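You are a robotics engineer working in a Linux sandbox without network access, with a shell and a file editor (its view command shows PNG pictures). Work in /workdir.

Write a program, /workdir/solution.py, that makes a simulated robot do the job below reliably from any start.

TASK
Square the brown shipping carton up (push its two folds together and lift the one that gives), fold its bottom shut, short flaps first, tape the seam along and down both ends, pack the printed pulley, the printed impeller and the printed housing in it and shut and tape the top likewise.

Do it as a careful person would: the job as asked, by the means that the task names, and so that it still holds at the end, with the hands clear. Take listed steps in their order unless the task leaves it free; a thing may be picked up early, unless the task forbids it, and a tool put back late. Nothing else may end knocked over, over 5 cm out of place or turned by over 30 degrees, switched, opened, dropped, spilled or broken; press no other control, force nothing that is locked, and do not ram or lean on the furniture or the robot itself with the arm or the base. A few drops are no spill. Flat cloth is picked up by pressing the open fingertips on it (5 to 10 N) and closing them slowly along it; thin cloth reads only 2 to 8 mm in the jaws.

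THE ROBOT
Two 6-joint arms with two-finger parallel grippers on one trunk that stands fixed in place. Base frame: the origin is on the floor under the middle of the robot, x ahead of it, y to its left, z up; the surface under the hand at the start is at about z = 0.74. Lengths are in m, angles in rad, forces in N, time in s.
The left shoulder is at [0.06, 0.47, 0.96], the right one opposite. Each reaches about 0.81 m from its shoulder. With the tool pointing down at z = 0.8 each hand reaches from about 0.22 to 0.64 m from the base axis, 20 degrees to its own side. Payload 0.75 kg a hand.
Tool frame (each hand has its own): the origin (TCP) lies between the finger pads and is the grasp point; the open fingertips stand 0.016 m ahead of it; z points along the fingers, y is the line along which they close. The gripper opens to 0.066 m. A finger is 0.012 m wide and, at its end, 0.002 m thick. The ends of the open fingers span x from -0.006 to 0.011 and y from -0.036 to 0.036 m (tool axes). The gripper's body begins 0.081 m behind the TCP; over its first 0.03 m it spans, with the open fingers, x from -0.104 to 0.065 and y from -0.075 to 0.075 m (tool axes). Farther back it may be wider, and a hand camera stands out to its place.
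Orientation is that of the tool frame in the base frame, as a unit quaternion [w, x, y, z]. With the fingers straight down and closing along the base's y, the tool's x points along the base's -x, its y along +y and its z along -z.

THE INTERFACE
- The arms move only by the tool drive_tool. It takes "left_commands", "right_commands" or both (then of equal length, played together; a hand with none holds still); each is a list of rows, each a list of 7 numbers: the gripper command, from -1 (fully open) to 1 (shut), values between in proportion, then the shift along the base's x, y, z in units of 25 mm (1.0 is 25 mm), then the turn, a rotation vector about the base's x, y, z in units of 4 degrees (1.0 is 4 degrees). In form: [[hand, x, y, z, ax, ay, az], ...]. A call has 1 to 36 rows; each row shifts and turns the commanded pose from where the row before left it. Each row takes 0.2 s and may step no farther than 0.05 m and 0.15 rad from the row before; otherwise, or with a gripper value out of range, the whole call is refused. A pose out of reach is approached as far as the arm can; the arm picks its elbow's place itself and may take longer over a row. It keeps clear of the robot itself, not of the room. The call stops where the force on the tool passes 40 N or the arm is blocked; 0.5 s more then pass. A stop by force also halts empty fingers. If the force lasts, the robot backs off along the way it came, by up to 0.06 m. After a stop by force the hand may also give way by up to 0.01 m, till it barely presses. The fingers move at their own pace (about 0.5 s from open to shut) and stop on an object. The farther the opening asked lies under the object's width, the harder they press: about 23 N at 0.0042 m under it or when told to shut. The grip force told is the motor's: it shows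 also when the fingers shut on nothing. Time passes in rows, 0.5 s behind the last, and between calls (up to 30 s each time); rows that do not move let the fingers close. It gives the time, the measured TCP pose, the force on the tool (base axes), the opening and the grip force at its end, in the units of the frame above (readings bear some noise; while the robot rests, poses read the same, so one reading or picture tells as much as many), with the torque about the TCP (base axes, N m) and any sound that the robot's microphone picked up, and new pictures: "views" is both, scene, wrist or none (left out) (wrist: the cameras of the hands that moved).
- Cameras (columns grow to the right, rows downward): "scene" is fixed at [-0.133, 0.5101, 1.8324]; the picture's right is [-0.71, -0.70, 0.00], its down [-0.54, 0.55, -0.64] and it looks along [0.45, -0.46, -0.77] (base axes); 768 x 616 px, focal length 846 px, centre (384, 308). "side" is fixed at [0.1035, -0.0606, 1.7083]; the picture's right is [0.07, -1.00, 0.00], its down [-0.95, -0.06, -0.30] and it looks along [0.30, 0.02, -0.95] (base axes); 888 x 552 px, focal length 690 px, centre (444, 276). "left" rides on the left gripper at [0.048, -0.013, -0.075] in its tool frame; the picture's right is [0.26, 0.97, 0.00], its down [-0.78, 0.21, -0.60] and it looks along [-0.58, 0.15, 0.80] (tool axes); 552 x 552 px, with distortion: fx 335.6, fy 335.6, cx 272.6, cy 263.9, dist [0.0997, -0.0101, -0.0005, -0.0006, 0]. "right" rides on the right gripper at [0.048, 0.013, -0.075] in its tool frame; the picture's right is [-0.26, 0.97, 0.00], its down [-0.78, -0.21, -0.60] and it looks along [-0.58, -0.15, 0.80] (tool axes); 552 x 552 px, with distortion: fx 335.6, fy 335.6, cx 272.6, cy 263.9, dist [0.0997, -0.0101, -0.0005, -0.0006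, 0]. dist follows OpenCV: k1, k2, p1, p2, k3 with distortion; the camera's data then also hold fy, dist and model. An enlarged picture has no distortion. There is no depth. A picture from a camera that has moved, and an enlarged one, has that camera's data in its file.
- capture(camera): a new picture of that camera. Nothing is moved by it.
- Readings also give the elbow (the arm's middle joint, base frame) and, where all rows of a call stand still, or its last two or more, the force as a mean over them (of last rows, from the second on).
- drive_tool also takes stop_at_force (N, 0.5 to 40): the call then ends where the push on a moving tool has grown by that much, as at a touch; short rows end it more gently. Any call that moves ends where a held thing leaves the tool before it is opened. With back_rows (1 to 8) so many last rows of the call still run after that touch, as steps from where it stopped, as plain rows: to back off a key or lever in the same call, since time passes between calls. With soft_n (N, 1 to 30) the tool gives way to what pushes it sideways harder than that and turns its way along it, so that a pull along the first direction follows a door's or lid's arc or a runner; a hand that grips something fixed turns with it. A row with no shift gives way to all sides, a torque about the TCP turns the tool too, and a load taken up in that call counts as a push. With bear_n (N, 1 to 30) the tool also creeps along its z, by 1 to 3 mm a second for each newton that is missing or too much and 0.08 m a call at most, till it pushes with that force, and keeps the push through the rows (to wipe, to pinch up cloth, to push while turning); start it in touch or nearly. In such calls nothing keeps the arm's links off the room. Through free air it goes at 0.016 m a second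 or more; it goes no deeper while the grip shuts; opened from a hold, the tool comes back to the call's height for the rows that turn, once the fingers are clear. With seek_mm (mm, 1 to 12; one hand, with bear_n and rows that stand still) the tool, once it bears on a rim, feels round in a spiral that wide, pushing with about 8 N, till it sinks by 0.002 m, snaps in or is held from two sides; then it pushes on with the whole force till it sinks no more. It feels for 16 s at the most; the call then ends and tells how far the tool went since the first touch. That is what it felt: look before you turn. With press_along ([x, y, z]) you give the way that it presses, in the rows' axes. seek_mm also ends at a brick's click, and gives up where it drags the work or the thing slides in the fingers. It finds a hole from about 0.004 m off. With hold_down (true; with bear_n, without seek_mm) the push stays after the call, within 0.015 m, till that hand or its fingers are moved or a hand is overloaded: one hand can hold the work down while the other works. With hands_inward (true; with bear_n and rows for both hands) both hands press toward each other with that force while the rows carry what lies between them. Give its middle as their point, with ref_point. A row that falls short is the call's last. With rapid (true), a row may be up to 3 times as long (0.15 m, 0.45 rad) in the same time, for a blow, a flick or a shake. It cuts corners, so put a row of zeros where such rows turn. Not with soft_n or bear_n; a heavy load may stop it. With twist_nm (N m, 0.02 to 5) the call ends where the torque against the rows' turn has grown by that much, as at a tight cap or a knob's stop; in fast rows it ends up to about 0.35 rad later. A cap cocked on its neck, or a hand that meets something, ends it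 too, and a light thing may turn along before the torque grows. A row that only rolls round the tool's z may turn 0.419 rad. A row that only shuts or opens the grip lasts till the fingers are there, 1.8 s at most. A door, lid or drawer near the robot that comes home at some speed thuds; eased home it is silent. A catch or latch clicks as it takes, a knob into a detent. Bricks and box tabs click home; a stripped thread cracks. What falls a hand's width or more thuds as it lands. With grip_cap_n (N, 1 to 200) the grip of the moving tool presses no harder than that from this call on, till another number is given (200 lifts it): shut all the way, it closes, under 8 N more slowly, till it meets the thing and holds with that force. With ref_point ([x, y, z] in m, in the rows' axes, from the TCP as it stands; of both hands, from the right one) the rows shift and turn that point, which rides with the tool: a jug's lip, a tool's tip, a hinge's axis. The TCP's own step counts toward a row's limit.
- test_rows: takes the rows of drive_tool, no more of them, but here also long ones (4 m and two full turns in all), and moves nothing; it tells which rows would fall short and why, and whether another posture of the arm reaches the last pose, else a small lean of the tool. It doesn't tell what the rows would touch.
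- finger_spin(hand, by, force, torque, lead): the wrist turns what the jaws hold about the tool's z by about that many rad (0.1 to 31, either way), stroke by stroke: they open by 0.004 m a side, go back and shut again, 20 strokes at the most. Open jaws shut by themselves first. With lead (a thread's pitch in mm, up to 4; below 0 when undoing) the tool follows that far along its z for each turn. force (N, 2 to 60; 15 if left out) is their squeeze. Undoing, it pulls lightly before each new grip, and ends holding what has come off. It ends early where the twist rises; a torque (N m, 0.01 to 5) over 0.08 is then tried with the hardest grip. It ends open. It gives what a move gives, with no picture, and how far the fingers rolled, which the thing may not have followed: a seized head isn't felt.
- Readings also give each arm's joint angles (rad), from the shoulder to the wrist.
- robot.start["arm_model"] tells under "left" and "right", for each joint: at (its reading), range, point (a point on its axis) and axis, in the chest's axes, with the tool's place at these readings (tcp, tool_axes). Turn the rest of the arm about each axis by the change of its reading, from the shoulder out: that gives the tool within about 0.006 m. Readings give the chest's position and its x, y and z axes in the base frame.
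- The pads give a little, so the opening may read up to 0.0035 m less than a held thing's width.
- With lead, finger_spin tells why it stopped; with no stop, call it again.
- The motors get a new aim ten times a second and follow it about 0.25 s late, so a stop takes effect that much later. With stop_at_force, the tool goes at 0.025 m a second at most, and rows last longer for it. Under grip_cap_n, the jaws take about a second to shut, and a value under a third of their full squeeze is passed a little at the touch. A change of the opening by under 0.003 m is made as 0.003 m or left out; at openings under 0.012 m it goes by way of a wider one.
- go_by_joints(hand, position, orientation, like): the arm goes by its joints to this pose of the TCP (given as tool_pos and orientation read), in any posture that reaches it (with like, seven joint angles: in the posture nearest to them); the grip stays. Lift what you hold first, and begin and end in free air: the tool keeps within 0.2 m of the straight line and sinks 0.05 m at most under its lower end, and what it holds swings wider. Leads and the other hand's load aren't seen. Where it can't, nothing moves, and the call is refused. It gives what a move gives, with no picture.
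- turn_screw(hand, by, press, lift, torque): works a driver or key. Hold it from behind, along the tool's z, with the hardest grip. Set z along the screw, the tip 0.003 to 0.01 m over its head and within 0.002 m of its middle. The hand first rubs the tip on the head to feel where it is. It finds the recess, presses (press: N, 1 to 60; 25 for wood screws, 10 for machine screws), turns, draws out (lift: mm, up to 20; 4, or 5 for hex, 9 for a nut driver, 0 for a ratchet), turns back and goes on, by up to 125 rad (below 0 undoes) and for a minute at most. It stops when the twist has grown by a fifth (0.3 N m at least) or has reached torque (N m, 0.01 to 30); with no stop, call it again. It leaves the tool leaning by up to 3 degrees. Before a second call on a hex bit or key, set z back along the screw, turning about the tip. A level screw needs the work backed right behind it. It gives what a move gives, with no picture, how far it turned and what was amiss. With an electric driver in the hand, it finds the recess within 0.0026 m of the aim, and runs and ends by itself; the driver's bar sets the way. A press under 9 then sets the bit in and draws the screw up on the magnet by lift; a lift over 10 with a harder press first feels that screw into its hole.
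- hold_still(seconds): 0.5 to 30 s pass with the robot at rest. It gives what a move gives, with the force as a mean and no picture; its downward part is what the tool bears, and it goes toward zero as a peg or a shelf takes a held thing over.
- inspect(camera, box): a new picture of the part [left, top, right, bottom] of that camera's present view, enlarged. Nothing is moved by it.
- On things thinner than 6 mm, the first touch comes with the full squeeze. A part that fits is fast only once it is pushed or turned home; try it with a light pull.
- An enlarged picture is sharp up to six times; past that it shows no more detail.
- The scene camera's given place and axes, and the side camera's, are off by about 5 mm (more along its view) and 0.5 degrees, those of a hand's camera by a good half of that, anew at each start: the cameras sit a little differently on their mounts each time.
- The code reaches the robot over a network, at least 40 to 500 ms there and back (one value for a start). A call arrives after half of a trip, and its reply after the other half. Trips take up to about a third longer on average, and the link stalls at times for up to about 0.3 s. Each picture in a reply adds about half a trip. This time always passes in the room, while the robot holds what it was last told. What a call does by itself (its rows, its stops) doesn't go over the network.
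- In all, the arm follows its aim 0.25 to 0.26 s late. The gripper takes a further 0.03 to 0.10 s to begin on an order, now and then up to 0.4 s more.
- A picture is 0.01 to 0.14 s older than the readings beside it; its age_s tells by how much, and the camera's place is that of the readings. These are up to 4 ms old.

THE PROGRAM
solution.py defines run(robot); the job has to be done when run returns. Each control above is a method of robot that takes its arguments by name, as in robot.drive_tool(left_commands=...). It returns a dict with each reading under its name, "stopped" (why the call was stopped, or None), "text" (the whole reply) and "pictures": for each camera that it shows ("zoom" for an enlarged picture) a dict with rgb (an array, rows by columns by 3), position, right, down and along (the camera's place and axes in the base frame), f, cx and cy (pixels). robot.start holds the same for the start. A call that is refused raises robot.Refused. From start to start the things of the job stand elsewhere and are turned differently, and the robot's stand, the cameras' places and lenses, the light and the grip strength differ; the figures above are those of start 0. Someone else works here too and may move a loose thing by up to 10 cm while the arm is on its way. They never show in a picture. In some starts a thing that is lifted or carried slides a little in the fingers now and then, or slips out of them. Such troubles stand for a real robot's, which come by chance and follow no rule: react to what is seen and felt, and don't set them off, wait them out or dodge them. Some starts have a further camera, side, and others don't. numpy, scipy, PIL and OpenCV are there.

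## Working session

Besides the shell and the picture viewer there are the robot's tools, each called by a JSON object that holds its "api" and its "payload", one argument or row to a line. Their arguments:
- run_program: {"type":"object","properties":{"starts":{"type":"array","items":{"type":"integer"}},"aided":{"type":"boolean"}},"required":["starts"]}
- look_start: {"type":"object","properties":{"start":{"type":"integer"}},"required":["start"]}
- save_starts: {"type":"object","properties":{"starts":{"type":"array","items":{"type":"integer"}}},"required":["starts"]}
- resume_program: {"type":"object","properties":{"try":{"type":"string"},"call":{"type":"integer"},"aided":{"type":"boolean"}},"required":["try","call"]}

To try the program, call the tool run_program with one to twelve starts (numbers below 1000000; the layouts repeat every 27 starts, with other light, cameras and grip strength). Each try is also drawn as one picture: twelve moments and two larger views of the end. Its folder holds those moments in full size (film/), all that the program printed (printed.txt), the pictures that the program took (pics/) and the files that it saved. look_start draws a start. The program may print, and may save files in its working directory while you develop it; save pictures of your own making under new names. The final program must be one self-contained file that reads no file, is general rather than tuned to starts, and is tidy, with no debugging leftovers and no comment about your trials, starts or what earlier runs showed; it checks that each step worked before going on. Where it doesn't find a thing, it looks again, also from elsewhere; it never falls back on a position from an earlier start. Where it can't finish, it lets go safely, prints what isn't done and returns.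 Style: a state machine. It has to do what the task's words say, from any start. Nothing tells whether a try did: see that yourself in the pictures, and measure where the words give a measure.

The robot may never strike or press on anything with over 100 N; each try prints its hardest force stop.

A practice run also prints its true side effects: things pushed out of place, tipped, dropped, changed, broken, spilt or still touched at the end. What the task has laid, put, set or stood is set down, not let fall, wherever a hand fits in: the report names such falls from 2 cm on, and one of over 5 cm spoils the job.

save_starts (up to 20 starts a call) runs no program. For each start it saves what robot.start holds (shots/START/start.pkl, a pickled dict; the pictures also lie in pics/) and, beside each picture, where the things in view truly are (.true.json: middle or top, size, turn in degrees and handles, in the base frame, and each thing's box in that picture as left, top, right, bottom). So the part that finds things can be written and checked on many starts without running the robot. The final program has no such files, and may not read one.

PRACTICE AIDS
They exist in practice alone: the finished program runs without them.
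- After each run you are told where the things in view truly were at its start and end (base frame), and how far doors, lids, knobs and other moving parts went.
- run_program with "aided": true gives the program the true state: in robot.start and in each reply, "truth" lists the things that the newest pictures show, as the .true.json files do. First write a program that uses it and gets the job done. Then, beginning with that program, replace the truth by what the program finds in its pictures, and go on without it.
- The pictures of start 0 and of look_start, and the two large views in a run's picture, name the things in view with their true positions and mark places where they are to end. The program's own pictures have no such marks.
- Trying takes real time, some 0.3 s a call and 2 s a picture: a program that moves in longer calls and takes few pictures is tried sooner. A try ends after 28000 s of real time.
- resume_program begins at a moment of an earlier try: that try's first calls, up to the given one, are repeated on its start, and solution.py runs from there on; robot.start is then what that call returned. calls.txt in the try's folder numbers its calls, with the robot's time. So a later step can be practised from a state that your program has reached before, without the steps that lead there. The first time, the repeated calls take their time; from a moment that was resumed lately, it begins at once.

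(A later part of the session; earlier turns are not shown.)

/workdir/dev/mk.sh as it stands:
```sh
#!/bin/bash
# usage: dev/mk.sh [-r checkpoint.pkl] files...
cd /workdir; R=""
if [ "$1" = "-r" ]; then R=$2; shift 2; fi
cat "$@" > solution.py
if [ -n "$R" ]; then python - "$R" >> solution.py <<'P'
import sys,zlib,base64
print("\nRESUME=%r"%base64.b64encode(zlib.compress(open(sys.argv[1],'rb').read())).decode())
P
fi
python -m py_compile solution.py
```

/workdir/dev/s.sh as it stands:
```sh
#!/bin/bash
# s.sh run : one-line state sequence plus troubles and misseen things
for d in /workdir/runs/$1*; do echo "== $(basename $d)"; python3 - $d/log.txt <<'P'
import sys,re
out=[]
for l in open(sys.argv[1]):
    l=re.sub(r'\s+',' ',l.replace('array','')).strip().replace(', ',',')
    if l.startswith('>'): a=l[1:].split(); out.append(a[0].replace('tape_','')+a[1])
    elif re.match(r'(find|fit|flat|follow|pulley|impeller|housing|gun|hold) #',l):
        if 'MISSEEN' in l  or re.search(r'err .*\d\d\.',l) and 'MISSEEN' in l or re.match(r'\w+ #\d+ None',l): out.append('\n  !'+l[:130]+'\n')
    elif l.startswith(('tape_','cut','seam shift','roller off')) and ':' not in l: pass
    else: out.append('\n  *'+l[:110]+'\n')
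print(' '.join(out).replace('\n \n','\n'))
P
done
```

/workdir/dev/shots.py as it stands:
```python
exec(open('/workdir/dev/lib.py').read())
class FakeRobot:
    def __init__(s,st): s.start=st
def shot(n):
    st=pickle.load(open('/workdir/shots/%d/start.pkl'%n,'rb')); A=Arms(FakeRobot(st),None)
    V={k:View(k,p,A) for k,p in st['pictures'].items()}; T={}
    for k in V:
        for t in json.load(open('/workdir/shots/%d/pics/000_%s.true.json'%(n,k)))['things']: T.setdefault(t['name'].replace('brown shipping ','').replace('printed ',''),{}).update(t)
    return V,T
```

```bash
cd /workdir; grep -h -B1 "^>square_up" runs/07[2-8]*/log.txt | grep -o "sq[0-9]*" | sort | uniq -c; sed -n 762,1010p src/70_job.py
```

```text
     39 sq
      1 sq10
      1 sq12
      1 sq14
      1 sq15
      2 sq16
      1 sq17
     22 sq2
      9 sq3
      1 sq40
    @staticmethod
    def gun_arc(gun, shares):
        """The hand lifts the handle while the roller stays on the table, so that the gun swings in the fingers."""
        grip = gun @ gun_hold(90, -0.048, 0.025)
        lifts = [gun.R @ vec(1 - math.cos(0.6 * t), 0, math.sin(0.6 * t)) * 0.2 for t in shares]
        return [grip.about(grip.p, gun.R @ -EY * rad(16 * t)) + lift for t, lift in zip(shares, lifts)]

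    def within_wrist(self, gun):
        """The gun's pose, turned about the grip just so far that the wrist can follow."""
        for angle in sorted(range(-16, 17), key=abs):
            turned = gun.about(gun @ gun_hold(90).p, EZ * rad(angle))
            path = self.gun_arc(turned, (0, 0.5, 1))
            if self.arms.ease("right", [path[0] + EZ * 0.07, *path, path[-1] + EZ * 0.05]) > 0.06:
                return turned
        raise Trouble("the tape gun is out of reach")

    def seek_gun(self, first=0):
        """Looks for the gun where it was, from two sides, and then all over its half of the table."""
        for choice in range(first, first + 2):
            found = find_gun(self.peer("right", self.gun.p, choice), around(self.gun.p, 0.18 + 0.12 * (choice > first)))
            if found:
                break
        else:
            found = find_gun(self.sweep(["right"], first)) or find_gun(self.sweep(["right"], first + 3))
        if found is None:
            raise Trouble("the tape gun is not seen")
        self.gun = found

    def grip_gun(self):
        """Looks for the gun, and shuts the fingers on its handle with the hand's camera toward the roll."""
        arms = self.arms
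        for choice in range(4):
            self.seek_gun(choice)
            gun = self.within_wrist(self.gun)
            grip, = self.gun_arc(gun, [0])
            arms.descend({"right": grip + EZ * 0.07}, 0.06)
            if handle_is_at(self.pictures(["right"]), self.gun):
                break
            arms.rise(["right"], 0.06)
        else:
            raise Trouble("the tape gun keeps moving")
        arms.grip["right"] = opening(0.05)
        arms.move({"right": grip + EZ * 0.04})
        arms.settle(["right"])
        arms.move({"right": grip}, step=0.015)
        self.held["right"] = "gun"
        arms.set_grip({"right": SHUT})
        self.check_hold("right")
        return gun

    def seat(self, hold):
        """Notes the hand's pose in the gun's axes, and with it where the gun weighs and where its roller is."""
        self.hold = hold
        self.arms.load["right"] = GUN_WEIGHT, hold.inverse() @ GUN_MIDDLE
        self.arms.contact["right"] = hold.inverse() @ ROLLER

    def see_roller(self):
        """The left hand's camera tells where the seam runs, and how far the gun has swung in the fingers."""
        arms, (view,) = self.arms, self.pictures(["left"], False)
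        self.seam = find_seam(view, self.seam)
        offset = roller_offset(view, Pose(arms.pose("right") @ arms.contact["right"], self.seam.R))
        self.seat(self.hold.about(self.hold.p, -EY * offset / norm(ROLLER - self.hold.p)))

    def gun_tool(self, along, up, lean, push=(0, 0, 0), aside=0.0):
        """The hand's pose for the roller so far along the seam and above it, while the roller pushes with that force.

        The gun leans toward the robot by so many degrees, or by more where the arm is too short.
        """
        for extra in range(0, 21, 2):
            R = turn(-EY * rad(lean + extra)) @ np.column_stack([-EZ, EX, -EY])
            torque = np.cross(R @ (ROLLER - self.hold.p), push)
            torque += np.cross(R @ (GUN_MIDDLE - self.hold.p), EZ * GUN_WEIGHT)
            twist = (torque[1] - np.clip(torque[1], -GRIP_FIRM, GRIP_FIRM)) / GRIP_STIFFNESS
            gun = Pose(vec(along, self.aside + aside, up) + self.drift - R @ ROLLER, R)
            pose = self.seam @ gun @ self.hold @ Pose(np.zeros(3), turn(EZ * twist))
            if self.arms.ease("right", [pose]) > -0.02:
                return pose
        raise Trouble("the seam is out of reach")

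    def take_gun(self):
        """Lifts the gun so that it swings into its seat, and brings it to the far end of the seam."""
        arms, left_at = self.arms, self.gun
        gun = self.grip_gun()
        if self.gun.apart(left_at)[0] > 0.02:  # someone has given it a new place
            self.home = self.gun
        self.seat(SEATED)
        arms.follow({"right": self.gun_arc(gun, np.linspace(0.2, 1, 5))}, step=0.016, grip_cap_n=11)
        arms.shift({"right": EZ * 0.05}, step=0.02, rest=3, grip_cap_n=200)
        self.check_hold("right")
        self.seam, self.aside, self.drift = self.carton.seam(), ASIDE, np.zeros(3)
        arms.swing({"right": GUN_ALOFT})
        arms.swing({"right": self.gun_tool(0.09, 0.03, 17, aside=-0.22)})
        arms.follow({"right": [self.gun_tool(0.135, 0.025, 26, aside=aside) for aside in (-0.12, 0)]})
        self.check_hold("right")
        self.see_roller()
        arms.follow({"right": [self.gun_tool(0.135, 0.025, 26), self.gun_tool(AT_WALL + 0.018, -0.02, 22)]})
        return "tape_far_wall"

    def lead_roller(self, points, step=0.012):
        """Leads the roller through points (along, up, lean, push along, push up), and counts the rips of the tape.

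        The left hand pushes against it, and tells how the carton moves. Where the roller bears down, its aim follows
        the carton's give; where it does not push, its aim is put right.
        """
        arms, pushes = self.arms, [vec(point[3], 0, point[4]) for point in points]
        holding, down = arms.pose("left").p, arms.push["left"] * EZ
        path = [self.gun_tool(*point[:3], push) for point, push in zip(points, pushes)]
        arms.follow({"right": path, "left": [arms.goal("left")]}, step=step, twist=0.08,
                    pushes={"right": [self.seam.R @ push for push in pushes],
                            "left": [down - 0.6 * self.seam.R @ level(push) for push in pushes]})
        self.check_hold("right")
        self.seam += level(arms.pose("left").p - holding)
        off = (arms.pose("right") @ arms.contact["right"] - arms.goal("right") @ arms.contact["right"]) @ self.seam.R
        free = np.abs(pushes[-1]) < 2
        self.drift = np.clip(np.where(free, 0.4 * self.drift - 0.6 * off, (self.drift + 0.6 * off) * EZ), -0.015, 0.015)
        if arms.heard("rip"):
            time.sleep(0.6)  # rips that follow each other within a second are heard as one
        return arms.heard("rip") and not arms.heard("snap")

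    def tape_wall(self, side, strokes, asides):
        """Rolls over an end wall in the strokes that strokes(reach) gives, until each draws enough tape.

        A stroke is its first and last height and lean, and the number of rips that it has to make. Each push turns the
        gun a little in the fingers; when the last stroke draws no tape at all, the roller tries the next of the asides.
        """
        wall, clear, asides = side * AT_WALL, side * (AT_WALL + 0.012), iter(asides)
        for push, reach in ((3.7, 0), (3.7, 0.004), (4.3, 0.004), (4.3, 0.008), (5, 0.008)):
            enough, rips = True, 0
            for first, last, least in strokes(reach):
                points = np.linspace(first, last, len(stations(first[0], last[0], 0.008)))
                self.lead_roller([(clear, *first, 0, 0)])
                rips = sum(self.lead_roller([(wall, *point, -push * side, 0)], 0.007) for point in points)
                enough &= rips >= least
                self.lead_roller([(wall, *last, 0, 0), (clear, *last, 0, 0)])
            if enough:
                return
            self.aside += -0.003 * side if rips else next(asides, 0)
        raise Trouble("the tape does not take on the end wall")

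    def tape_far_wall(self):
        self.tape_wall(1, lambda reach: [((-0.039 - reach, 9), (-0.005 + reach / 2, 14), 3)], (0, 0.009, -0.02, 0.03))
        self.lead_roller([(AT_WALL + 0.01, 0.026, 24, 0, 0)])
        return "tape_seam"

    def tape_seam(self):
        """Rolls toward the robot; once the first length holds the flaps, the left hand moves over to the rim."""
        self.lead_roller([(0.103, 0.026, 18, 0, 0)])
        self.aside = ASIDE
        self.see_roller()
        self.lead_roller([(0.103, 0.022, 18, 0, 0)])
        rips = self.lead_roller([(0.102, ROLLER_RADIUS, 16, 0, -force) for force in (0, 7)], 0.007)
        for along in np.linspace(0.102, -0.1, 17):
            if self.drift[2] < -0.01:
                raise Trouble("the roller has left the top of the carton")
            if 0.045 < along < 0.055:
                self.hold_rim()
            rips += self.lead_roller([(along, ROLLER_RADIUS, np.interp(along, [0.06, 0.1], [8, 16]), -1.5, -7)], 0.013)
        if rips < 11:
            raise Trouble("the tape does not take on the seam")
        self.lead_roller([(-0.1, ROLLER_RADIUS, 10, 0, 0)])
        self.drift = np.zeros(3)
        self.lead_roller([(-0.104, 0.024, 10, 0, 0), (-AT_WALL - 0.018, 0.022, 30, 0, 0)])
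        return "tape_near_wall"

    def hold_rim(self):
        arms = self.arms
        rim = self.seam @ tip_at(vec(0, 0.062, 0.001), leaning(-EY, 45), (0.006, 0, 0))
        arms.press({"left": np.zeros(3)})
        arms.shift({"left": vec(-0.01, 0.02, 0.03)})
        arms.grip["left"] = OPEN
        arms.move({"left": rim + vec(0, 0.01, 0.025)})
        arms.move({"left": rim}, step=0.012)
        arms.bear_down({"left": 20})

    def tape_near_wall(self):
        def strokes(reach):
            return [((-0.02, NEAR_LEAN), (-0.002 + reach / 2, NEAR_LEAN), 1),
                    ((-0.016, NEAR_LEAN), (-0.041 - reach, NEAR_LEAN), 2)]

        self.aside = NEAR_ASIDE
        self.tape_wall(-1, strokes, (0.01, 0.011, -0.032, 0.045))
        return "cut"

    def cut(self):
        """Tilts the gun until its teeth part the tape."""
        arms, parted = self.arms, False
        for lean, push in zip(range(48, 19, -4), np.linspace(3, 6, 8)):
            teeth = (TEETH - ROLLER) @ vec(math.sin(rad(lean)), math.cos(rad(lean)), 0)
            self.lead_roller([(-AT_WALL - max(teeth - ROLLER_RADIUS, 0), -0.035, lean, push, 0)])
            parted |= arms.heard("snap")
            if arms.heard("snap") and not arms.heard("rip"):
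                break
        if not parted:
            raise Trouble("the tape does not part")
        self.expected = self.carton.but(taped=self.taped + (self.end,))
        arms.press({"right": np.zeros(3)})
        arms.shift({"right": self.seam.R @ vec(-0.02, 0, 0.01)}, step=0.01)
        arms.shift({"right": EZ * 0.09}, step=0.025)
        arms.press({"left": np.zeros(3)})
        arms.shift({"left": vec(0, 0.04, 0.08)})
        self.withdraw(["left"])
        arms.shift({"right": vec(0.08, -0.15, 0)})
        return "return_gun"

    def return_gun(self):
        """Lays the gun back where it lay: roller first, then the handle swings down."""
        arms, path = self.arms, self.gun_arc(self.within_wrist(self.home), np.linspace(0.96, 0, 6))
        if arms.goal("right").p[1] > -0.33:
            arms.swing({"right": GUN_ALOFT})
        arms.descend({"right": path[0] + EZ * 0.015}, 0.075, step=0.02)
        self.lower_gun(path)

    def lower_gun(self, path, **options):
        arms = self.arms
        self.check_hold("right")
        arms.load["right"] = 1.5, np.zeros(3)
        arms.follow({"right": path}, step=0.012, **options)
        arms.unload("right")
        self.release("right", 0.05)
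        self.gun = self.home
        arms.rise(["right"], 0.12, grip_cap_n=200)
        self.seek_gun()

    def fetch_gun(self):
        """Takes a gun that lies amiss by the end of its handle, and lifts it until it hangs in the fingers."""
        def path(grip):
            high = Pose(vec(0.42, np.clip(end[1], -0.6, -0.35), TABLE + HANG + 0.045), axes(-EZ, y=level(grip.R[:, 1])))
            lift = [(grip + EZ * 0.04).toward(high, t) for t in np.linspace(0, 1, 5)]
            return [grip - grip.R[:, 2] * 0.05, grip, *lift]

        def choices(skew):
            grips = (Pose(end, axes(slanted(heading(rad(azimuth)), dip), y=turn(EZ * rad(skew)) @ self.gun.R[:, 1]))
                     for dip in (90, 78, 66, 54) for azimuth in range(0, 360, 30))
            return [grip for grip in grips if abs(grip.R[2, 1]) < 0.45 and
                    (grip @ HAND_BODY)[:, 2].min() > TABLE - 0.006 and arms.ease("right", path(grip)) > 0.02]

        self.seek_gun(self.visits["fetch_gun", len(self.taped)] - 1)
        arms, end = self.arms, self.gun @ HANGING.p + EZ * 0.002
        heights = stamp(self.heights("gun"), [self.gun @ TAPE_ROLL, self.gun @ GUN_FRAME])
        grip = roomiest(arms, "right", next(filter(None, map(choices, (0, 10, -10, 20, -20))), []), heights)
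        if grip is None:
            raise Trouble("the tape gun is out of reach")
        hover, grip, *lift = path(grip)
        arms.grip["right"] = opening(0.056)
        arms.descend({"right": hover}, 0.07)
        arms.settle(["right"])
        arms.move({"right": grip}, step=0.012)
        self.held["right"] = "gun"
        arms.set_grip({"right": SHUT})
```

```bash
cd /workdir; dev/mk.sh src/*.py dev/j.py dev/x_test.py; python dev/dry.py 3 2>&1 | tail -3; dev/mk.sh src/*.py dev/j.py dev/x_test.py
```

```text
-- 3 The carton is packed and taped shut.
extra lean {-20: 5, -14: 5, -8: 5, -2: 5, -16: 5, -22: 5, -28: 5, -35: 5, -41: 5} t=880 mid 0.395 shelf 0.34 edge 0.23 depth 0.60 clear lay .. pack pack pack ..
   tape_seam2 {'q5': 0.259}
```

{"api": "run_program", "payload": {
  "starts": [355,374,376,352,358,364]
}}

```text
start 355: the program ran to its end; ended at 1272 s after 781 calls; force stops 0; side effects: none; picture: runs/082_start355/film.png
truly, at the start (base frame, m): brown shipping carton middle [0.382, -0.111, 0.742], turned -118.0 degrees; printed pulley middle [0.311, 0.222, 0.755], turned -98.0 degrees; brown shipping carton inside top [0.342, -0.091, 0.818], turned -118.0 degrees; printed impeller middle [0.63, 0.123, 0.754], turned -161.0 degrees; printed housing middle [0.314, 0.147, 0.757], turned -171.0 degrees; brown shipping carton back wall middle [0.312, -0.244, 0.751], turned to 178.0 degrees (shut 90.0, open 0.0); brown shipping carton back top flap middle [0.391, -0.285, 0.751], turned to 0.0 degrees (shut 90.0, open 0.0); brown shipping carton left wall middle [0.398, -0.08, 0.748], turned to 2.0 degrees (shut 90.0, open 0.0); brown shipping carton front top flap middle [0.46, -0.153, 0.742], turned to 0.0 degrees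 (shut 90.0, open 0.0); brown shipping carton back bottom flap middle [0.233, -0.203, 0.751], turned to 0.0 degrees (shut 90.0, open 0.0); brown shipping carton left top flap middle [0.473, -0.12, 0.748], turned to 0.0 degrees (shut 90.0, open 0.0); brown shipping carton front bottom flap middle [0.303, -0.07, 0.742], turned to 0.0 degrees (shut 90.0, open 0.0); brown shipping carton left bottom flap middle [0.323, -0.041, 0.748], turned to 0.0 degrees (shut 90.0, open 0.0); blue tape gun middle [0.431, -0.456, 0.769], turned 17.0 degrees; leaflet middle [0.721, -0.224, 0.873], turned -94.0 degrees; red scrap tray middle [0.49, 0.38, 0.754], turned -90.0 degrees
truly, at the end (base frame, m): brown shipping carton middle [0.381, 0.039, 0.793], turned 0.0 degrees; thumb nut middle [0.424, 0.587, 0.834], turned -90.0 degrees; extruder cover middle [0.44, 0.63, 0.831], turned -90.0 degrees; idler lever middle [0.422, 0.628, 0.811], turned -90.0 degrees; blue tape gun middle [0.439, -0.456, 0.769], turned 16.0 degrees; red scrap tray middle [0.49, 0.38, 0.754], turned -90.0 degrees
truly, parts that move: brown shipping carton back wall turns from 90 (shut) to 0 (open) degrees: 178 at the start, 45 to 178 on the way, 92.6 at the end; brown shipping carton back top flap turns from 90 (shut) to 0 (open) degrees: 0 at the start, -93.8 to 90.3 on the way, 90.1 at the end; brown shipping carton left wall turns from 90 (shut) to 0 (open) degrees: 2 at the start, 2 to 135 on the way, 87.4 at the end; brown shipping carton front top flap turns from 90 (shut) to 0 (open) degrees: 0 at the start, -91.7 to 90.4 on the way, 90.3 at the end; brown shipping carton back bottom flap turns from 90 (shut) to 0 (open) degrees: 0 at the start, -0.8 to 90.3 on the way, 90 at the end; brown shipping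 carton left top flap turns from 90 (shut) to 0 (open) degrees: 0 at the start, -1.4 to 166.4 on the way, 90 at the end; brown shipping carton front bottom flap turns from 90 (shut) to 0 (open) degrees: 0 at the start, 0 to 90.4 on the way, 89.9 at the end; brown shipping carton left bottom flap turns from 90 (shut) to 0 (open) degrees: 0 at the start, 0 to 168.4 on the way, 89.7 at the end
END finish #781 t=1272 troubles 5

start 374: the program ran to its end; ended at 1175 s after 730 calls; force stops 0; side effects: none; picture: runs/082_start374/film.png
truly, at the start (base frame, m): brown shipping carton middle [0.456, -0.159, 0.742], turned -72.0 degrees; printed pulley middle [0.395, 0.019, 0.755], turned -102.0 degrees; brown shipping carton inside top [0.413, -0.173, 0.818], turned -72.0 degrees; printed impeller middle [0.367, 0.132, 0.754], turned 78.0 degrees; printed housing middle [0.486, 0.064, 0.757], turned 175.0 degrees; brown shipping carton back bottom flap middle [0.417, -0.329, 0.751], turned to 0.0 degrees (shut 90.0, open 0.0); brown shipping carton front bottom flap middle [0.371, -0.186, 0.742], turned to 0.0 degrees (shut 90.0, open 0.0); brown shipping carton left bottom flap middle [0.364, -0.152, 0.748], turned to 0.0 degrees (shut 90.0, open 0.0); brown shipping carton back wall middle [0.501, -0.302, 0.751], turned to 178.0 degrees (shut 90.0, open 0.0); brown shipping carton left wall middle [0.445, -0.126, 0.748], turned to 2.0 degrees (shut 90.0, open 0.0); brown shipping carton back top flap middle [0.586, -0.275, 0.751], turned to 0.0 degrees (shut 90.0, open 0.0); brown shipping carton front top flap middle [0.54, -0.132, 0.742], turned to 0.0 degrees (shut 90.0, open 0.0); brown shipping carton left top flap middle [0.526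, -0.1, 0.748], turned to 0.0 degrees (shut 90.0, open 0.0); blue tape gun middle [0.441, -0.532, 0.769], turned 11.0 degrees; leaflet middle [0.714, -0.116, 0.873], turned -79.0 degrees
truly, at the end (base frame, m): brown shipping carton middle [0.384, 0.033, 0.793], turned 3.0 degrees; printed pulley middle [0.361, -0.077, 0.762], turned -173.0 degrees; brown shipping carton inside top [0.387, -0.044, 0.748], turned 3.0 degrees; printed impeller middle [0.382, -0.005, 0.758], turned 126.0 degrees; printed housing middle [0.415, -0.074, 0.763], turned 92.0 degrees; blue tape gun middle [0.45, -0.534, 0.769], turned 10.0 degrees; red scrap tray middle [0.49, 0.33, 0.754], turned -90.0 degrees
truly, parts that move: brown shipping carton back bottom flap turns from 90 (shut) to 0 (open) degrees: 0 at the start, 0 to 90.3 on the way, 89.9 at the end; brown shipping carton front bottom flap turns from 90 (shut) to 0 (open) degrees: 0 at the start, 0 to 90.4 on the way, 89.9 at the end; brown shipping carton left bottom flap turns from 90 (shut) to 0 (open) degrees: 0 at the start, 0 to 172 on the way, 89.7 at the end; brown shipping carton back wall turns from 90 (shut) to 0 (open) degrees: 178 at the start, 45 to 178 on the way, 92.6 at the end; brown shipping carton left wall turns from 90 (shut) to 0 (open) degrees: 2 at the start, 2 to 135 on the way, 87.4 at the end; brown shipping carton back top flap turns from 90 (shut) to 0 (open) degrees: 0 at the start, -90.9 to 90.3 on the way, 90.1 at the end; brown shipping carton front top flap turns from 90 (shut) to 0 (open) degrees: 0 at the start, -91.2 to 90.3 on the way, 90.3 at the end; brown shipping carton left top flap turns from 90 (shut) to 0 (open) degrees: 0 at the start, -0.5 to 169.8 on the way, 90 at the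 end
END finish #730 t=1175 troubles 6

start 376: the program ran to its end; ended at 1837 s after 1062 calls; force stops 0; side effects: none; picture: runs/082_start376/film.png
truly, at the start (base frame, m): brown shipping carton middle [0.374, -0.178, 0.742], turned -91.0 degrees; printed pulley middle [0.492, 0.008, 0.755], turned 18.0 degrees; brown shipping carton inside top [0.33, -0.178, 0.818], turned -91.0 degrees; printed impeller middle [0.331, 0.021, 0.754], turned 16.0 degrees; printed housing middle [0.33, 0.173, 0.757], turned 35.0 degrees; brown shipping carton back top flap middle [0.461, -0.33, 0.751], turned to 0.0 degrees (shut 90.0, open 0.0); brown shipping carton back wall middle [0.372, -0.328, 0.751], turned to 178.0 degrees (shut 90.0, open 0.0); brown shipping carton front top flap middle [0.463, -0.18, 0.742], turned to 0.0 degrees (shut 90.0, open 0.0); brown shipping carton left top flap middle [0.46, -0.144, 0.748], turned to 0.0 degrees (shut 90.0, open 0.0); brown shipping carton left wall middle [0.375, -0.143, 0.748], turned to 2.0 degrees (shut 90.0, open 0.0); brown shipping carton back bottom flap middle [0.283, -0.327, 0.751], turned to 0.0 degrees (shut 90.0, open 0.0); brown shipping carton front bottom flap middle [0.285, -0.177, 0.742], turned to 0.0 degrees (shut 90.0, open 0.0); brown shipping carton left bottom flap middle [0.29, -0.142, 0.748], turned to 0.0 degrees (shut 90.0, open 0.0); leaflet middle [0.715, -0.138, 0.873], turned -103.0 degrees; blue tape gun middle [0.463, -0.565, 0.769], turned 7.0 degrees; red scrap tray middle [0.54, 0.33, 0.754], turned -90.0 degrees
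truly, at the end (base frame, m): brown shipping carton middle [0.357, -0.124, 0.866], turned -1.0 degrees; printed pulley middle [0.319, 0.434, 0.755], turned -12.0 degrees; brown shipping carton inside top [0.358, -0.047, 0.911], turned -1.0 degrees; printed impeller middle [0.432, 0.363, 0.754], turned 106.0 degrees; printed housing middle [0.35, 0.339, 0.757], turned -76.0 degrees; brown shipping carton front bottom flap middle [0.357, -0.116, 0.955], turned to 10.9 degrees (shut 90.0, open 0.0); brown shipping carton left bottom flap middle [0.286, -0.046, 0.911], turned to 93.5 degrees (shut 90.0, open 0.0); brown shipping carton back bottom flap middle [0.362, -0.001, 0.94], turned to 53.6 degrees (shut 90.0, open 0.0); brown shipping carton left wall middle [0.248, -0.045, 0.866], turned to 88.5 degrees (shut 90.0, open 0.0); brown shipping carton right bottom flap middle [0.433, -0.047, 0.913], turned to 91.0 degrees (shut 90.0, open 0.0); brown shipping carton back wall middle [0.363, 0.03, 0.866], turned to 91.5 degrees (shut 90.0, open 0.0); brown shipping carton front top flap middle [0.357, -0.124, 0.778], turned to -0.1 degrees (shut 90.0, open 0.0); brown shipping carton left top flap middle [0.248, -0.045, 0.782], turned to 0.0 degrees (shut 90.0, open 0.0); brown shipping carton right wall middle [0.471, -0.048, 0.866], turned to 88.5 degrees (shut 90.0, open 0.0); brown shipping carton back top flap middle [0.363, 0.029, 0.778], turned to 1.1 degrees (shut 90.0, open 0.0); brown shipping carton right top flap middle [0.471, -0.049, 0.782], turned to -0.0 degrees (shut 90.0, open 0.0)
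truly, parts that move: brown shipping carton back top flap turns from 90 (shut) to 0 (open) degrees: 0 at the start, -0.6 to 11.3 on the way, 1.1 at the end; brown shipping carton back wall turns from 90 (shut) to 0 (open) degrees: 178 at the start, 45 to 178 on the way, 91.5 at the end; brown shipping carton front top flap turns from 90 (shut) to 0 (open) degrees: 0 at the start, -11.2 to 2.5 on the way, -0.1 at the end; brown shipping carton left top flap turns from 90 (shut) to 0 (open) degrees: 0 at the start, 0 to 0 on the way, 0 at the end; brown shipping carton left wall turns from 90 (shut) to 0 (open) degrees: 2 at the start, 2 to 135 on the way, 88.5 at the end; brown shipping carton back bottom flap turns from 90 (shut) to 0 (open) degrees: 0 at the start, -1.9 to 90.8 on the way, 53.6 at the end; brown shipping carton front bottom flap turns from 90 (shut) to 0 (open) degrees: 0 at the start, -23.9 to 25.3 on the way, 10.9 at the end; brown shipping carton left bottom flap turns from 90 (shut) to 0 (open) degrees: 0 at the start, 0 to 168.7 on the way, 93.5 at the end
END fold_long #1062 t=1836 troubles 9

start 352: the program ran to its end; ended at 1296 s after 792 calls; force stops 0; side effects: none; picture: runs/082_start352/film.png
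truly, at the start (base frame, m): brown shipping carton middle [0.42, -0.045, 0.742], turned -90.0 degrees; printed pulley middle [0.415, 0.139, 0.755], turned -135.0 degrees; brown shipping carton inside top [0.375, -0.045, 0.818], turned -90.0 degrees; printed impeller middle [0.436, 0.26, 0.754], turned 36.0 degrees; printed housing middle [0.33, 0.195, 0.757], turned -102.0 degrees; brown shipping carton left bottom flap middle [0.335, -0.01, 0.748], turned to 0.0 degrees (shut 90.0, open 0.0); brown shipping carton front bottom flap middle [0.331, -0.045, 0.742], turned to 0.0 degrees (shut 90.0, open 0.0); brown shipping carton back bottom flap middle [0.331, -0.195, 0.751], turned to 0.0 degrees (shut 90.0, open 0.0); brown shipping carton left wall middle [0.42, -0.01, 0.748], turned to 2.0 degrees (shut 90.0, open 0.0); brown shipping carton right bottom flap middle [0.335, -0.23, 0.744], turned to -0.0 degrees (shut 90.0, open 0.0); brown shipping carton back wall middle [0.42, -0.195, 0.751], turned to 178.0 degrees (shut 90.0, open 0.0); brown shipping carton left top flap middle [0.505, -0.01, 0.748], turned to 0.0 degrees (shut 90.0, open 0.0); brown shipping carton right wall middle [0.42, -0.23, 0.744], turned to 2.0 degrees (shut 90.0, open 0.0); brown shipping carton front top flap middle [0.509, -0.045, 0.742], turned to 0.0 degrees (shut 90.0, open 0.0); brown shipping carton back top flap middle [0.509, -0.195, 0.751], turned to 0.0 degrees (shut 90.0, open 0.0); red scrap tray middle [0.54, 0.43, 0.754], turned -90.0 degrees
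truly, at the end (base frame, m): brown shipping carton middle [0.388, -0.123, 0.792], turned 179.0 degrees; thumb nut middle [0.474, 0.637, 0.834], turned -90.0 degrees; idler lever middle [0.472, 0.678, 0.811], turned -90.0 degrees; extruder cover middle [0.49, 0.68, 0.831], turned -90.0 degrees; blue tape gun middle [0.487, -0.428, 0.769], turned 11.0 degrees; worn drive gear middle [0.49, 0.68, 0.808], turned 90.0 degrees; red scrap tray middle [0.54, 0.43, 0.754], turned -90.0 degrees
truly, parts that move: brown shipping carton left bottom flap turns from 90 (shut) to 0 (open) degrees: 0 at the start, 0 to 170.5 on the way, 89.7 at the end; brown shipping carton front bottom flap turns from 90 (shut) to 0 (open) degrees: 0 at the start, 0 to 90.4 on the way, 89.9 at the end; brown shipping carton back bottom flap turns from 90 (shut) to 0 (open) degrees: 0 at the start, -1.8 to 90.4 on the way, 89.9 at the end; brown shipping carton left wall turns from 90 (shut) to 0 (open) degrees: 2 at the start, 2 to 135 on the way, 87.4 at the end; brown shipping carton right bottom flap turns from 90 (shut) to 0 (open) degrees: -0 at the start, -0 to 172 on the way, 89.7 at the end; brown shipping carton back wall turns from 90 (shut) to 0 (open) degrees: 178 at the start, 45 to 178 on the way, 92.6 at the end; brown shipping carton left top flap turns from 90 (shut) to 0 (open) degrees: 0 at the start, 0 to 171.2 on the way, 90 at the end; brown shipping carton right wall turns from 90 (shut) to 0 (open) degrees: 2 at the start, 2 to 135 on the way, 87.4 at the end
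END finish #792 t=1296 troubles 5

start 358: the program ran to its end; ended at 1239 s after 746 calls; force stops 0; side effects: none; picture: runs/082_start358/film.png
truly, at the start (base frame, m): brown shipping carton middle [0.38, -0.184, 0.742], turned -110.0 degrees; printed pulley middle [0.32, 0.052, 0.755], turned -162.0 degrees; brown shipping carton inside top [0.338, -0.169, 0.818], turned -110.0 degrees; printed impeller middle [0.424, 0.144, 0.754], turned 61.0 degrees; printed housing middle [0.417, 0.045, 0.757], turned 117.0 degrees; brown shipping carton back wall middle [0.33, -0.325, 0.751], turned to 178.0 degrees (shut 90.0, open 0.0); brown shipping carton back bottom flap middle [0.246, -0.295, 0.751], turned to 0.0 degrees (shut 90.0, open 0.0); brown shipping carton back top flap middle [0.414, -0.355, 0.751], turned to 0.0 degrees (shut 90.0, open 0.0); brown shipping carton left wall middle [0.392, -0.151, 0.748], turned to 2.0 degrees (shut 90.0, open 0.0); brown shipping carton left bottom flap middle [0.312, -0.122, 0.748], turned to 0.0 degrees (shut 90.0, open 0.0); brown shipping carton front bottom flap middle [0.297, -0.154, 0.742], turned to 0.0 degrees (shut 90.0, open 0.0); brown shipping carton front top flap middle [0.464, -0.214, 0.742], turned to 0.0 degrees (shut 90.0, open 0.0); brown shipping carton left top flap middle [0.472, -0.179, 0.748], turned to 0.0 degrees (shut 90.0, open 0.0); blue tape gun middle [0.439, -0.512, 0.769], turned 19.0 degrees; red scrap tray middle [0.49, 0.33, 0.754], turned -90.0 degrees; leaflet middle [0.678, -0.141, 0.873], turned -77.0 degrees
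truly, at the end (base frame, m): brown shipping carton middle [0.381, 0.029, 0.792], turned 1.0 degrees; printed pulley middle [0.414, -0.012, 0.762], turned -50.0 degrees; brown shipping carton inside top [0.383, -0.047, 0.748], turned 1.0 degrees; printed impeller middle [0.393, -0.089, 0.758], turned -73.0 degrees; printed housing middle [0.361, -0.021, 0.763], turned 92.0 degrees; blue tape gun middle [0.449, -0.511, 0.769], turned 18.0 degrees
truly, parts that move: brown shipping carton back wall turns from 90 (shut) to 0 (open) degrees: 178 at the start, 45 to 178 on the way, 91.7 at the end; brown shipping carton back bottom flap turns from 90 (shut) to 0 (open) degrees: 0 at the start, -2.4 to 90.4 on the way, 89.8 at the end; brown shipping carton back top flap turns from 90 (shut) to 0 (open) degrees: 0 at the start, -90.2 to 90.3 on the way, 90.1 at the end; brown shipping carton left wall turns from 90 (shut) to 0 (open) degrees: 2 at the start, 2 to 135 on the way, 88.3 at the end; brown shipping carton left bottom flap turns from 90 (shut) to 0 (open) degrees: 0 at the start, 0 to 162.2 on the way, 89.7 at the end; brown shipping carton front bottom flap turns from 90 (shut) to 0 (open) degrees: 0 at the start, -1.5 to 90.3 on the way, 89.9 at the end; brown shipping carton front top flap turns from 90 (shut) to 0 (open) degrees: 0 at the start, -92.9 to 90.4 on the way, 90.3 at the end; brown shipping carton left top flap turns from 90 (shut) to 0 (open) degrees: 0 at the start, 0 to 170.6 on the way, 90 at the end
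END finish #746 t=1239 troubles 5

start 364: the program ran to its end; ended at 1245 s after 678 calls; force stops 0; side effects: none; picture: runs/082_start364/film.png
truly, at the start (base frame, m): brown shipping carton middle [0.391, -0.135, 0.742], turned -79.0 degrees; printed pulley middle [0.497, 0.096, 0.755], turned -47.0 degrees; brown shipping carton inside top [0.347, -0.144, 0.818], turned -79.0 degrees; printed impeller middle [0.487, 0.218, 0.754], turned 96.0 degrees; printed housing middle [0.353, 0.106, 0.757], turned 162.0 degrees; brown shipping carton back wall middle [0.42, -0.282, 0.751], turned to 178.0 degrees (shut 90.0, open 0.0); brown shipping carton back bottom flap middle [0.332, -0.299, 0.751], turned to 0.0 degrees (shut 90.0, open 0.0); brown shipping carton front bottom flap middle [0.304, -0.152, 0.742], turned to 0.0 degrees (shut 90.0, open 0.0); brown shipping carton left wall middle [0.384, -0.101, 0.748], turned to 2.0 degrees (shut 90.0, open 0.0); brown shipping carton left bottom flap middle [0.301, -0.117, 0.748], turned to 0.0 degrees (shut 90.0, open 0.0); brown shipping carton back top flap middle [0.507, -0.265, 0.751], turned to 0.0 degrees (shut 90.0, open 0.0); brown shipping carton front top flap middle [0.478, -0.118, 0.742], turned to 0.0 degrees (shut 90.0, open 0.0); brown shipping carton left top flap middle [0.468, -0.084, 0.748], turned to 0.0 degrees (shut 90.0, open 0.0); blue tape gun middle [0.45, -0.452, 0.769], turned -8.0 degrees; red scrap tray middle [0.49, 0.38, 0.754], turned -90.0 degrees; leaflet middle [0.768, -0.169, 0.873], turned -91.0 degrees
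truly, at the end (base frame, m): brown shipping carton middle [0.36, 0.031, 0.866], turned 179.0 degrees; printed pulley middle [0.368, 0.427, 0.755], turned -77.0 degrees; brown shipping carton inside top [0.359, -0.046, 0.911], turned 179.0 degrees; printed impeller middle [0.351, 0.342, 0.754], turned 80.0 degrees; printed housing middle [0.264, 0.364, 0.757], turned 105.0 degrees; brown shipping carton back bottom flap middle [0.352, -0.084, 0.917], turned to 90.1 degrees (shut 90.0, open 0.0); brown shipping carton back wall middle [0.351, -0.122, 0.866], turned to 92.5 degrees (shut 90.0, open 0.0); brown shipping carton left bottom flap middle [0.429, -0.045, 0.913], turned to 90.1 degrees (shut 90.0, open 0.0); brown shipping carton right bottom flap middle [0.282, -0.046, 0.913], turned to 90.4 degrees (shut 90.0, open 0.0); brown shipping carton front bottom flap middle [0.359, -0.007, 0.917], turned to 90.3 degrees (shut 90.0, open 0.0); brown shipping carton right wall middle [0.244, -0.044, 0.866], turned to 87.5 degrees (shut 90.0, open 0.0); brown shipping carton left wall middle [0.467, -0.048, 0.866], turned to 87.5 degrees (shut 90.0, open 0.0); brown shipping carton back top flap middle [0.351, -0.122, 0.778], turned to 0.1 degrees (shut 90.0, open 0.0); brown shipping carton left top flap middle [0.467, -0.048, 0.782], turned to 0.0 degrees (shut 90.0, open 0.0); brown shipping carton right top flap middle [0.244, -0.044, 0.782], turned to 0.0 degrees (shut 90.0, open 0.0); brown shipping carton front top flap middle [0.36, 0.03, 0.778], turned to 1.6 degrees (shut 90.0, open 0.0)
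truly, parts that move: brown shipping carton back wall turns from 90 (shut) to 0 (open) degrees: 178 at the start, 45 to 178 on the way, 92.5 at the end; brown shipping carton back bottom flap turns from 90 (shut) to 0 (open) degrees: 0 at the start, 0 to 90.3 on the way, 90.1 at the end; brown shipping carton front bottom flap turns from 90 (shut) to 0 (open) degrees: 0 at the start, -0.1 to 90.4 on the way, 90.3 at the end; brown shipping carton left wall turns from 90 (shut) to 0 (open) degrees: 2 at the start, 2 to 135 on the way, 87.5 at the end; brown shipping carton left bottom flap turns from 90 (shut) to 0 (open) degrees: 0 at the start, 0 to 170.3 on the way, 90.1 at the end; brown shipping carton back top flap turns from 90 (shut) to 0 (open) degrees: 0 at the start, -1.8 to 2.1 on the way, 0.1 at the end; brown shipping carton front top flap turns from 90 (shut) to 0 (open) degrees: 0 at the start, -0.7 to 4.8 on the way, 1.6 at the end; brown shipping carton left top flap turns from 90 (shut) to 0 (open) degrees: 0 at the start, 0 to 0 on the way, 0 at the end
END roll #678 t=1243 troubles 14
```

```bash
cd /workdir; for s in 376 364; do echo == $s; grep -v "^      " runs/082_start$s/log.txt | cut -c1-170 | awk 'NR==1 || /fold_short/ {p=1} p' | tail -75; done
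```

```text
== 376
    find #291 BOT(395,-2) y268 sq88 f[1, 100, -2, 100] | true None d0 
>turn #291 t=575
    find #305 BOT(365,-45) y181 sq88 f[66, 100, -2, 100] | true None d0 
    find #310 BOT(364,-45) y181 sq87 f[55, 100, -2, 100] | true None d0 
>fold_long #310 t=608
fold_long: TEST halt
    find #334 BOT(366,-49) y180 sq87 f[69, 100, -2, 100] | true None d0 
>fold_long #334 t=661
    fit #356 BOT(364,-49) y181 sq88 f[70, 90, 90, 90] | true None d0 
>take_gun #356 t=693
    gun #360 (array([ 474., -561.]), 5.7) | true None
>tape_far_wall #376 t=729
tape_far_wall: the tape does not take on the end wall
>return_gun #426 t=788
    gun #436 (array([ 491., -561.]), 4.6) | true None
    find #441 BOT(345,-47) y183 sq92 f[54, 90, 52, 90] | true None d0 
    find #446 BOT(350,-46) y183 sq88 f[54, 90, 53, 90] | true None d0 
>fold_long #446 t=823
    fit #468 BOT(334,-51) y184 sq100 f[67, 90, 92, 90] | true None d0 
>take_gun #468 t=872
    gun #472 (array([ 493., -561.]), 4.6) | true None
>tape_far_wall #490 t=911
tape_far_wall: the tape does not take on the end wall
>return_gun #540 t=971
    gun #550 (array([ 499., -559.]), 4.6) | true None
    find #555 BOT(320,-48) y182 sq98 f[68, 90, 53, 90] | true None d0 
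    find #560 BOT(333,-48) y181 sq88 f[54, 90, 52, 90] | true None d0 
>roll #560 t=1007
    find #581 BOT(364,-44) y180 sq88 f[68, 90, 53, 90] | true None d0 
>fold_long #581 t=1063
    fit #602 BOT(364,-47) y181 sq86 f[64, 90, 90, 90] | true None d0 
>take_gun #602 t=1096
    gun #606 (array([ 501., -561.]), 3.4) | true None
>tape_far_wall #621 t=1133
tape_far_wall: the tape does not take on the end wall
>return_gun #671 t=1191
    gun #681 (array([ 490., -562.]), 3.4) | true None
    find #686 BOT(344,-42) y181 sq94 f[68, 90, 53, 90] | true None d0 
    find #691 BOT(352,-41) y0 sq88 f[53, 90, 54, 90] | true None d0 
>fold_long #691 t=1226
    fit #713 BOT(327,-49) y3 sq106 f[93, 90, 66, 90] | true None d0 
>take_gun #713 t=1281
    gun #717 (array([ 490., -562.]), 3.4) | true None
>tape_far_wall #732 t=1318
tape_far_wall: the tape does not take on the end wall
>return_gun #782 t=1377
    gun #792 (array([ 482., -561.]), 4.6) | true None
    find #797 BOT(333,-40) y2 sq94 f[52, 90, 68, 90] | true None d0 
    find #802 BOT(342,-40) y182 sq88 f[54, 90, 53, 90] | true None d0 
>roll #802 t=1414
    find #823 BOT(364,-45) y181 sq88 f[68, 90, 52, 90] | true None d0 
>fold_long #823 t=1467
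    fit #844 BOT(340,-53) y181 sq106 f[64, 90, 70, 90] | true None d0 
>take_gun #844 t=1501
    gun #848 (array([ 482., -561.]), 4.6) | true None
>tape_far_wall #865 t=1539
tape_far_wall: the tape does not take on the end wall
>return_gun #915 t=1600
    gun #925 (array([ 501., -559.]), 2.3) | true None
    find #930 BOT(330,-50) y177 sq98 f[68, 90, 53, 90] | true None d0 
>roll #930 t=1629
    find #951 BOT(364,-46) y181 sq98 f[68, 90, 52, 90] | true None d0 
>fold_long #951 t=1660
    fit #973 BOT(326,-66) y180 sq126 f[64, 90, 93, 90] | true None d0 
>take_gun #973 t=1694
    gun #977 (array([ 502., -560.]), 2.3) | true None
>tape_far_wall #992 t=1731
tape_far_wall: the tape does not take on the end wall
>return_gun #1042 t=1790
    gun #1052 (array([ 477., -561.]), 4.6) | true None
    find #1057 BOT(348,-46) y180 sq100 f[54, 90, 52, 90] | true None d0 
    find #1062 BOT(362,-46) y-181 sq89 f[54, 90, 52, 90] | true None d0 
>fold_long #1062 t=1836
HALT
END #1062 t=1836 cpu=454 mem=538
== 364
>square_up #165 t=263
    find #193 front(396,-23) y93 sq80 | true None d0 
>roll #193 t=308
    find #211 BOT(392,2) y90 sq90 f[0, 0, 0, 0] | true None d0 
>fold_short #211 t=340
    find #227 BOT(391,2) y91 sq88 f[1, 100, 0, 100] | true None d0 
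>turn #227 t=372
    find #239 BOT(365,-40) y0 sq88 f[-1, 100, -1, 100] | true None d0 
>fold_long #239 t=401
    fit #259 BOT(362,-40) y0 sq87 f[88, 90, -48, 90] | true None d0 
fold_long: the long flaps are not held shut
    find #272 BOT(355,-42) y1 sq87 f[52, 90, 53, 90] | true None d0 
    find #276 BOT(355,-42) y1 sq87 f[53, 90, 53, 90] | true None d0 
>fold_long #276 t=460
    fit #296 BOT(354,-44) y-1 sq88 f[88, 90, -48, 90] | true None d0 
fold_long: the long flaps are not held shut
    find #309 BOT(347,-45) y-0 sq87 f[54, 90, 52, 90] | true None d0 
    find #313 BOT(346,-46) y0 sq87 f[53, 90, 53, 90] | true None d0 
>roll #313 t=538
    find #331 BOT(364,-45) y0 sq87 f[53, 90, 53, 90] | true None d0 
>fold_long #331 t=586
    fit #350 BOT(362,-46) y-1 sq88 f[88, 90, -48, 90] | true None d0 
fold_long: the long flaps are not held shut
    find #363 BOT(355,-48) y-1 sq87 f[53, 90, 53, 90] | true None d0 
    find #367 BOT(354,-48) y-1 sq87 f[54, 90, 53, 90] | true None d0 
>fold_long #367 t=641
    fit #386 BOT(354,-48) y-2 sq88 f[88, 90, 90, 90] | true None d0 
>take_gun #386 t=694
    gun #389 (array([ 449., -454.]), -9.3) | true None
>tape_far_wall #406 t=732
>tape_seam #415 t=745
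tape_seam: TEST halt at 0.051 0.012
>return_gun #438 t=777
return_gun: stopped in row 13 (right hand): the held thing left the tool; the commanded pose is now the measured one
>seek #448 t=792
    gun #451 (array([ 556., -311.]), -135.0) | true None
>fetch_gun #451 t=794
    gun #454 (array([ 557., -312.]), -135.0) | true None
>lay_gun #463 t=823
    gun #471 (array([ 458., -460.]), -11.6) | true None
    find #475 BOT(353,-48) y-2 sq88 f[90, 90, 88, 90] | true None d0 
>hold_shut #475 t=848
>take_gun #480 t=860
    gun #483 (array([ 458., -461.]), -12.7) | true None
>tape_far_wall #499 t=894
>tape_seam #508 t=907
>tape_near_wall #537 t=952
>cut #550 t=971
>return_gun #560 t=987
    gun #569 (array([ 466., -456.]), -10.4) | true None
    find #573 BOT(354,-48) y-1 sq88 f[90, 90, 90, 90] | true None d0 
>roll #573 t=1015
roll: the carton has been moved
    find #588 BOT(354,-47) y-1 sq87 f[90, 90, 90, 90] | true None d0 
>roll #588 t=1041
roll: the carton has been moved
    find #603 BOT(354,-47) y-1 sq87 f[90, 90, 90, 90] | true None d0 
>roll #603 t=1074
roll: the carton has been moved
    find #618 BOT(354,-47) y-1 sq88 f[90, 90, 90, 90] | true None d0 
>roll #618 t=1108
roll: the carton has been moved
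    find #633 BOT(354,-47) y-1 sq88 f[90, 90, 90, 90] | true None d0 
>roll #633 t=1142
roll: the carton has been moved
    find #648 BOT(354,-47) y-1 sq88 f[90, 90, 90, 90] | true None d0 
>roll #648 t=1176
roll: the carton has been moved
    find #663 BOT(354,-47) y-1 sq88 f[90, 90, 90, 90] | true None d0 
>roll #663 t=1210
roll: the carton has been moved
    find #678 BOT(354,-47) y-1 sq88 f[90, 90, 90, 90] | true None d0 
>roll #678 t=1243
HALT
END #678 t=1243 cpu=207 mem=432
```

```bash
cd /workdir; dev/s.sh 082 2>&1 | cut -c1-200 | grep -E "^==|^  \*" | head -90
```

```text
== 082_start352
  *TEST noside False ['drop0','halt_long0','halt_seam1','halt_short1','roll0']
  *TEST drop impeller
  *clear: the impeller is not in the left hand
  *TEST carton belief [-0.008 -0.077 0. ]
  *roll: the carton has been moved
  *fold_long: TEST halt
  *fold_short: TEST halt
  *tape_seam: TEST halt at 0.064 0.012
  *The carton is packed and taped shut.
  *END #792 t=1296 cpu=172 mem=494
== 082_start355
  *TEST noside False ['halt_long1','halt_seam1','halt_short1','halt_turn0','turn1']
  *turn: TEST halt
  *TEST carton belief [-0.03 0.009 0. ]
  *turn: the carton has been moved
  *fold_short: TEST halt
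  *fold_long: TEST halt
  *tape_seam: TEST halt at 0.102 0.012
  *The carton is packed and taped shut.
  *END #781 t=1272 cpu=192 mem=501
== 082_start358
  *TEST noside True ['halt_seam1','halt_short0','halt_square0','halt_turn0','turn1']
  *square_up: TEST halt
  *fold_short: TEST halt
  *turn: TEST halt
  *TEST carton belief [ 0.03 -0.062 0. ]
  *turn: the carton has been moved
  *tape_seam: TEST halt at 0.014 0.012
  *The carton is packed and taped shut.
  *END #746 t=1239 cpu=135 mem=429
== 082_start364
  *TEST noside True ['drop0','halt_near1','halt_seam0','halt_short1','square_up']
  *TEST drop impeller
  *clear: the impeller is not in the left hand
  *TEST carton belief [-0.028 0.041 0. ]
  *square_up: the carton has been moved
  *fold_long: the long flaps are not held shut
  *fold_long: the long flaps are not held shut
  *fold_long: the long flaps are not held shut
  *tape_seam: TEST halt at 0.051 0.012
  *return_gun: stopped in row 13 (right hand): the held thing left the tool; the commanded pose is now the measur
  *roll: the carton has been moved
  *roll: the carton has been moved
  *roll: the carton has been moved
  *roll: the carton has been moved
  *roll: the carton has been moved
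  *roll: the carton has been moved
  *roll: the carton has been moved
  *HALT
  *END #678 t=1243 cpu=207 mem=432
== 082_start374
  *TEST noside True ['drop0','drop1','halt_short1','halt_turn0','turn1']
  *TEST drop impeller
  *clear: the impeller is not in the left hand
  *turn: TEST halt
  *return_gun: stopped in row 26 (right hand): the held thing left the tool; the commanded pose is now the measur
  *TEST drop pulley
  *pack: the pulley is not in the left hand
  *TEST carton belief [-0.025 0.044 0. ]
  *turn: the carton has been moved
  *fold_short: TEST halt
  *The carton is packed and taped shut.
  *END #730 t=1175 cpu=122 mem=425
== 082_start376
  *TEST noside False ['halt_long0','halt_near1','halt_short1','halt_turn0','roll1']
  *fold_short: a flap does not follow the fingers
  *turn: TEST halt
  *fold_long: TEST halt
  *tape_far_wall: the tape does not take on the end wall
  *tape_far_wall: the tape does not take on the end wall
  *tape_far_wall: the tape does not take on the end wall
  *tape_far_wall: the tape does not take on the end wall
  *tape_far_wall: the tape does not take on the end wall
  *tape_far_wall: the tape does not take on the end wall
  *HALT
  *END #1062 t=1836 cpu=454 mem=538
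```

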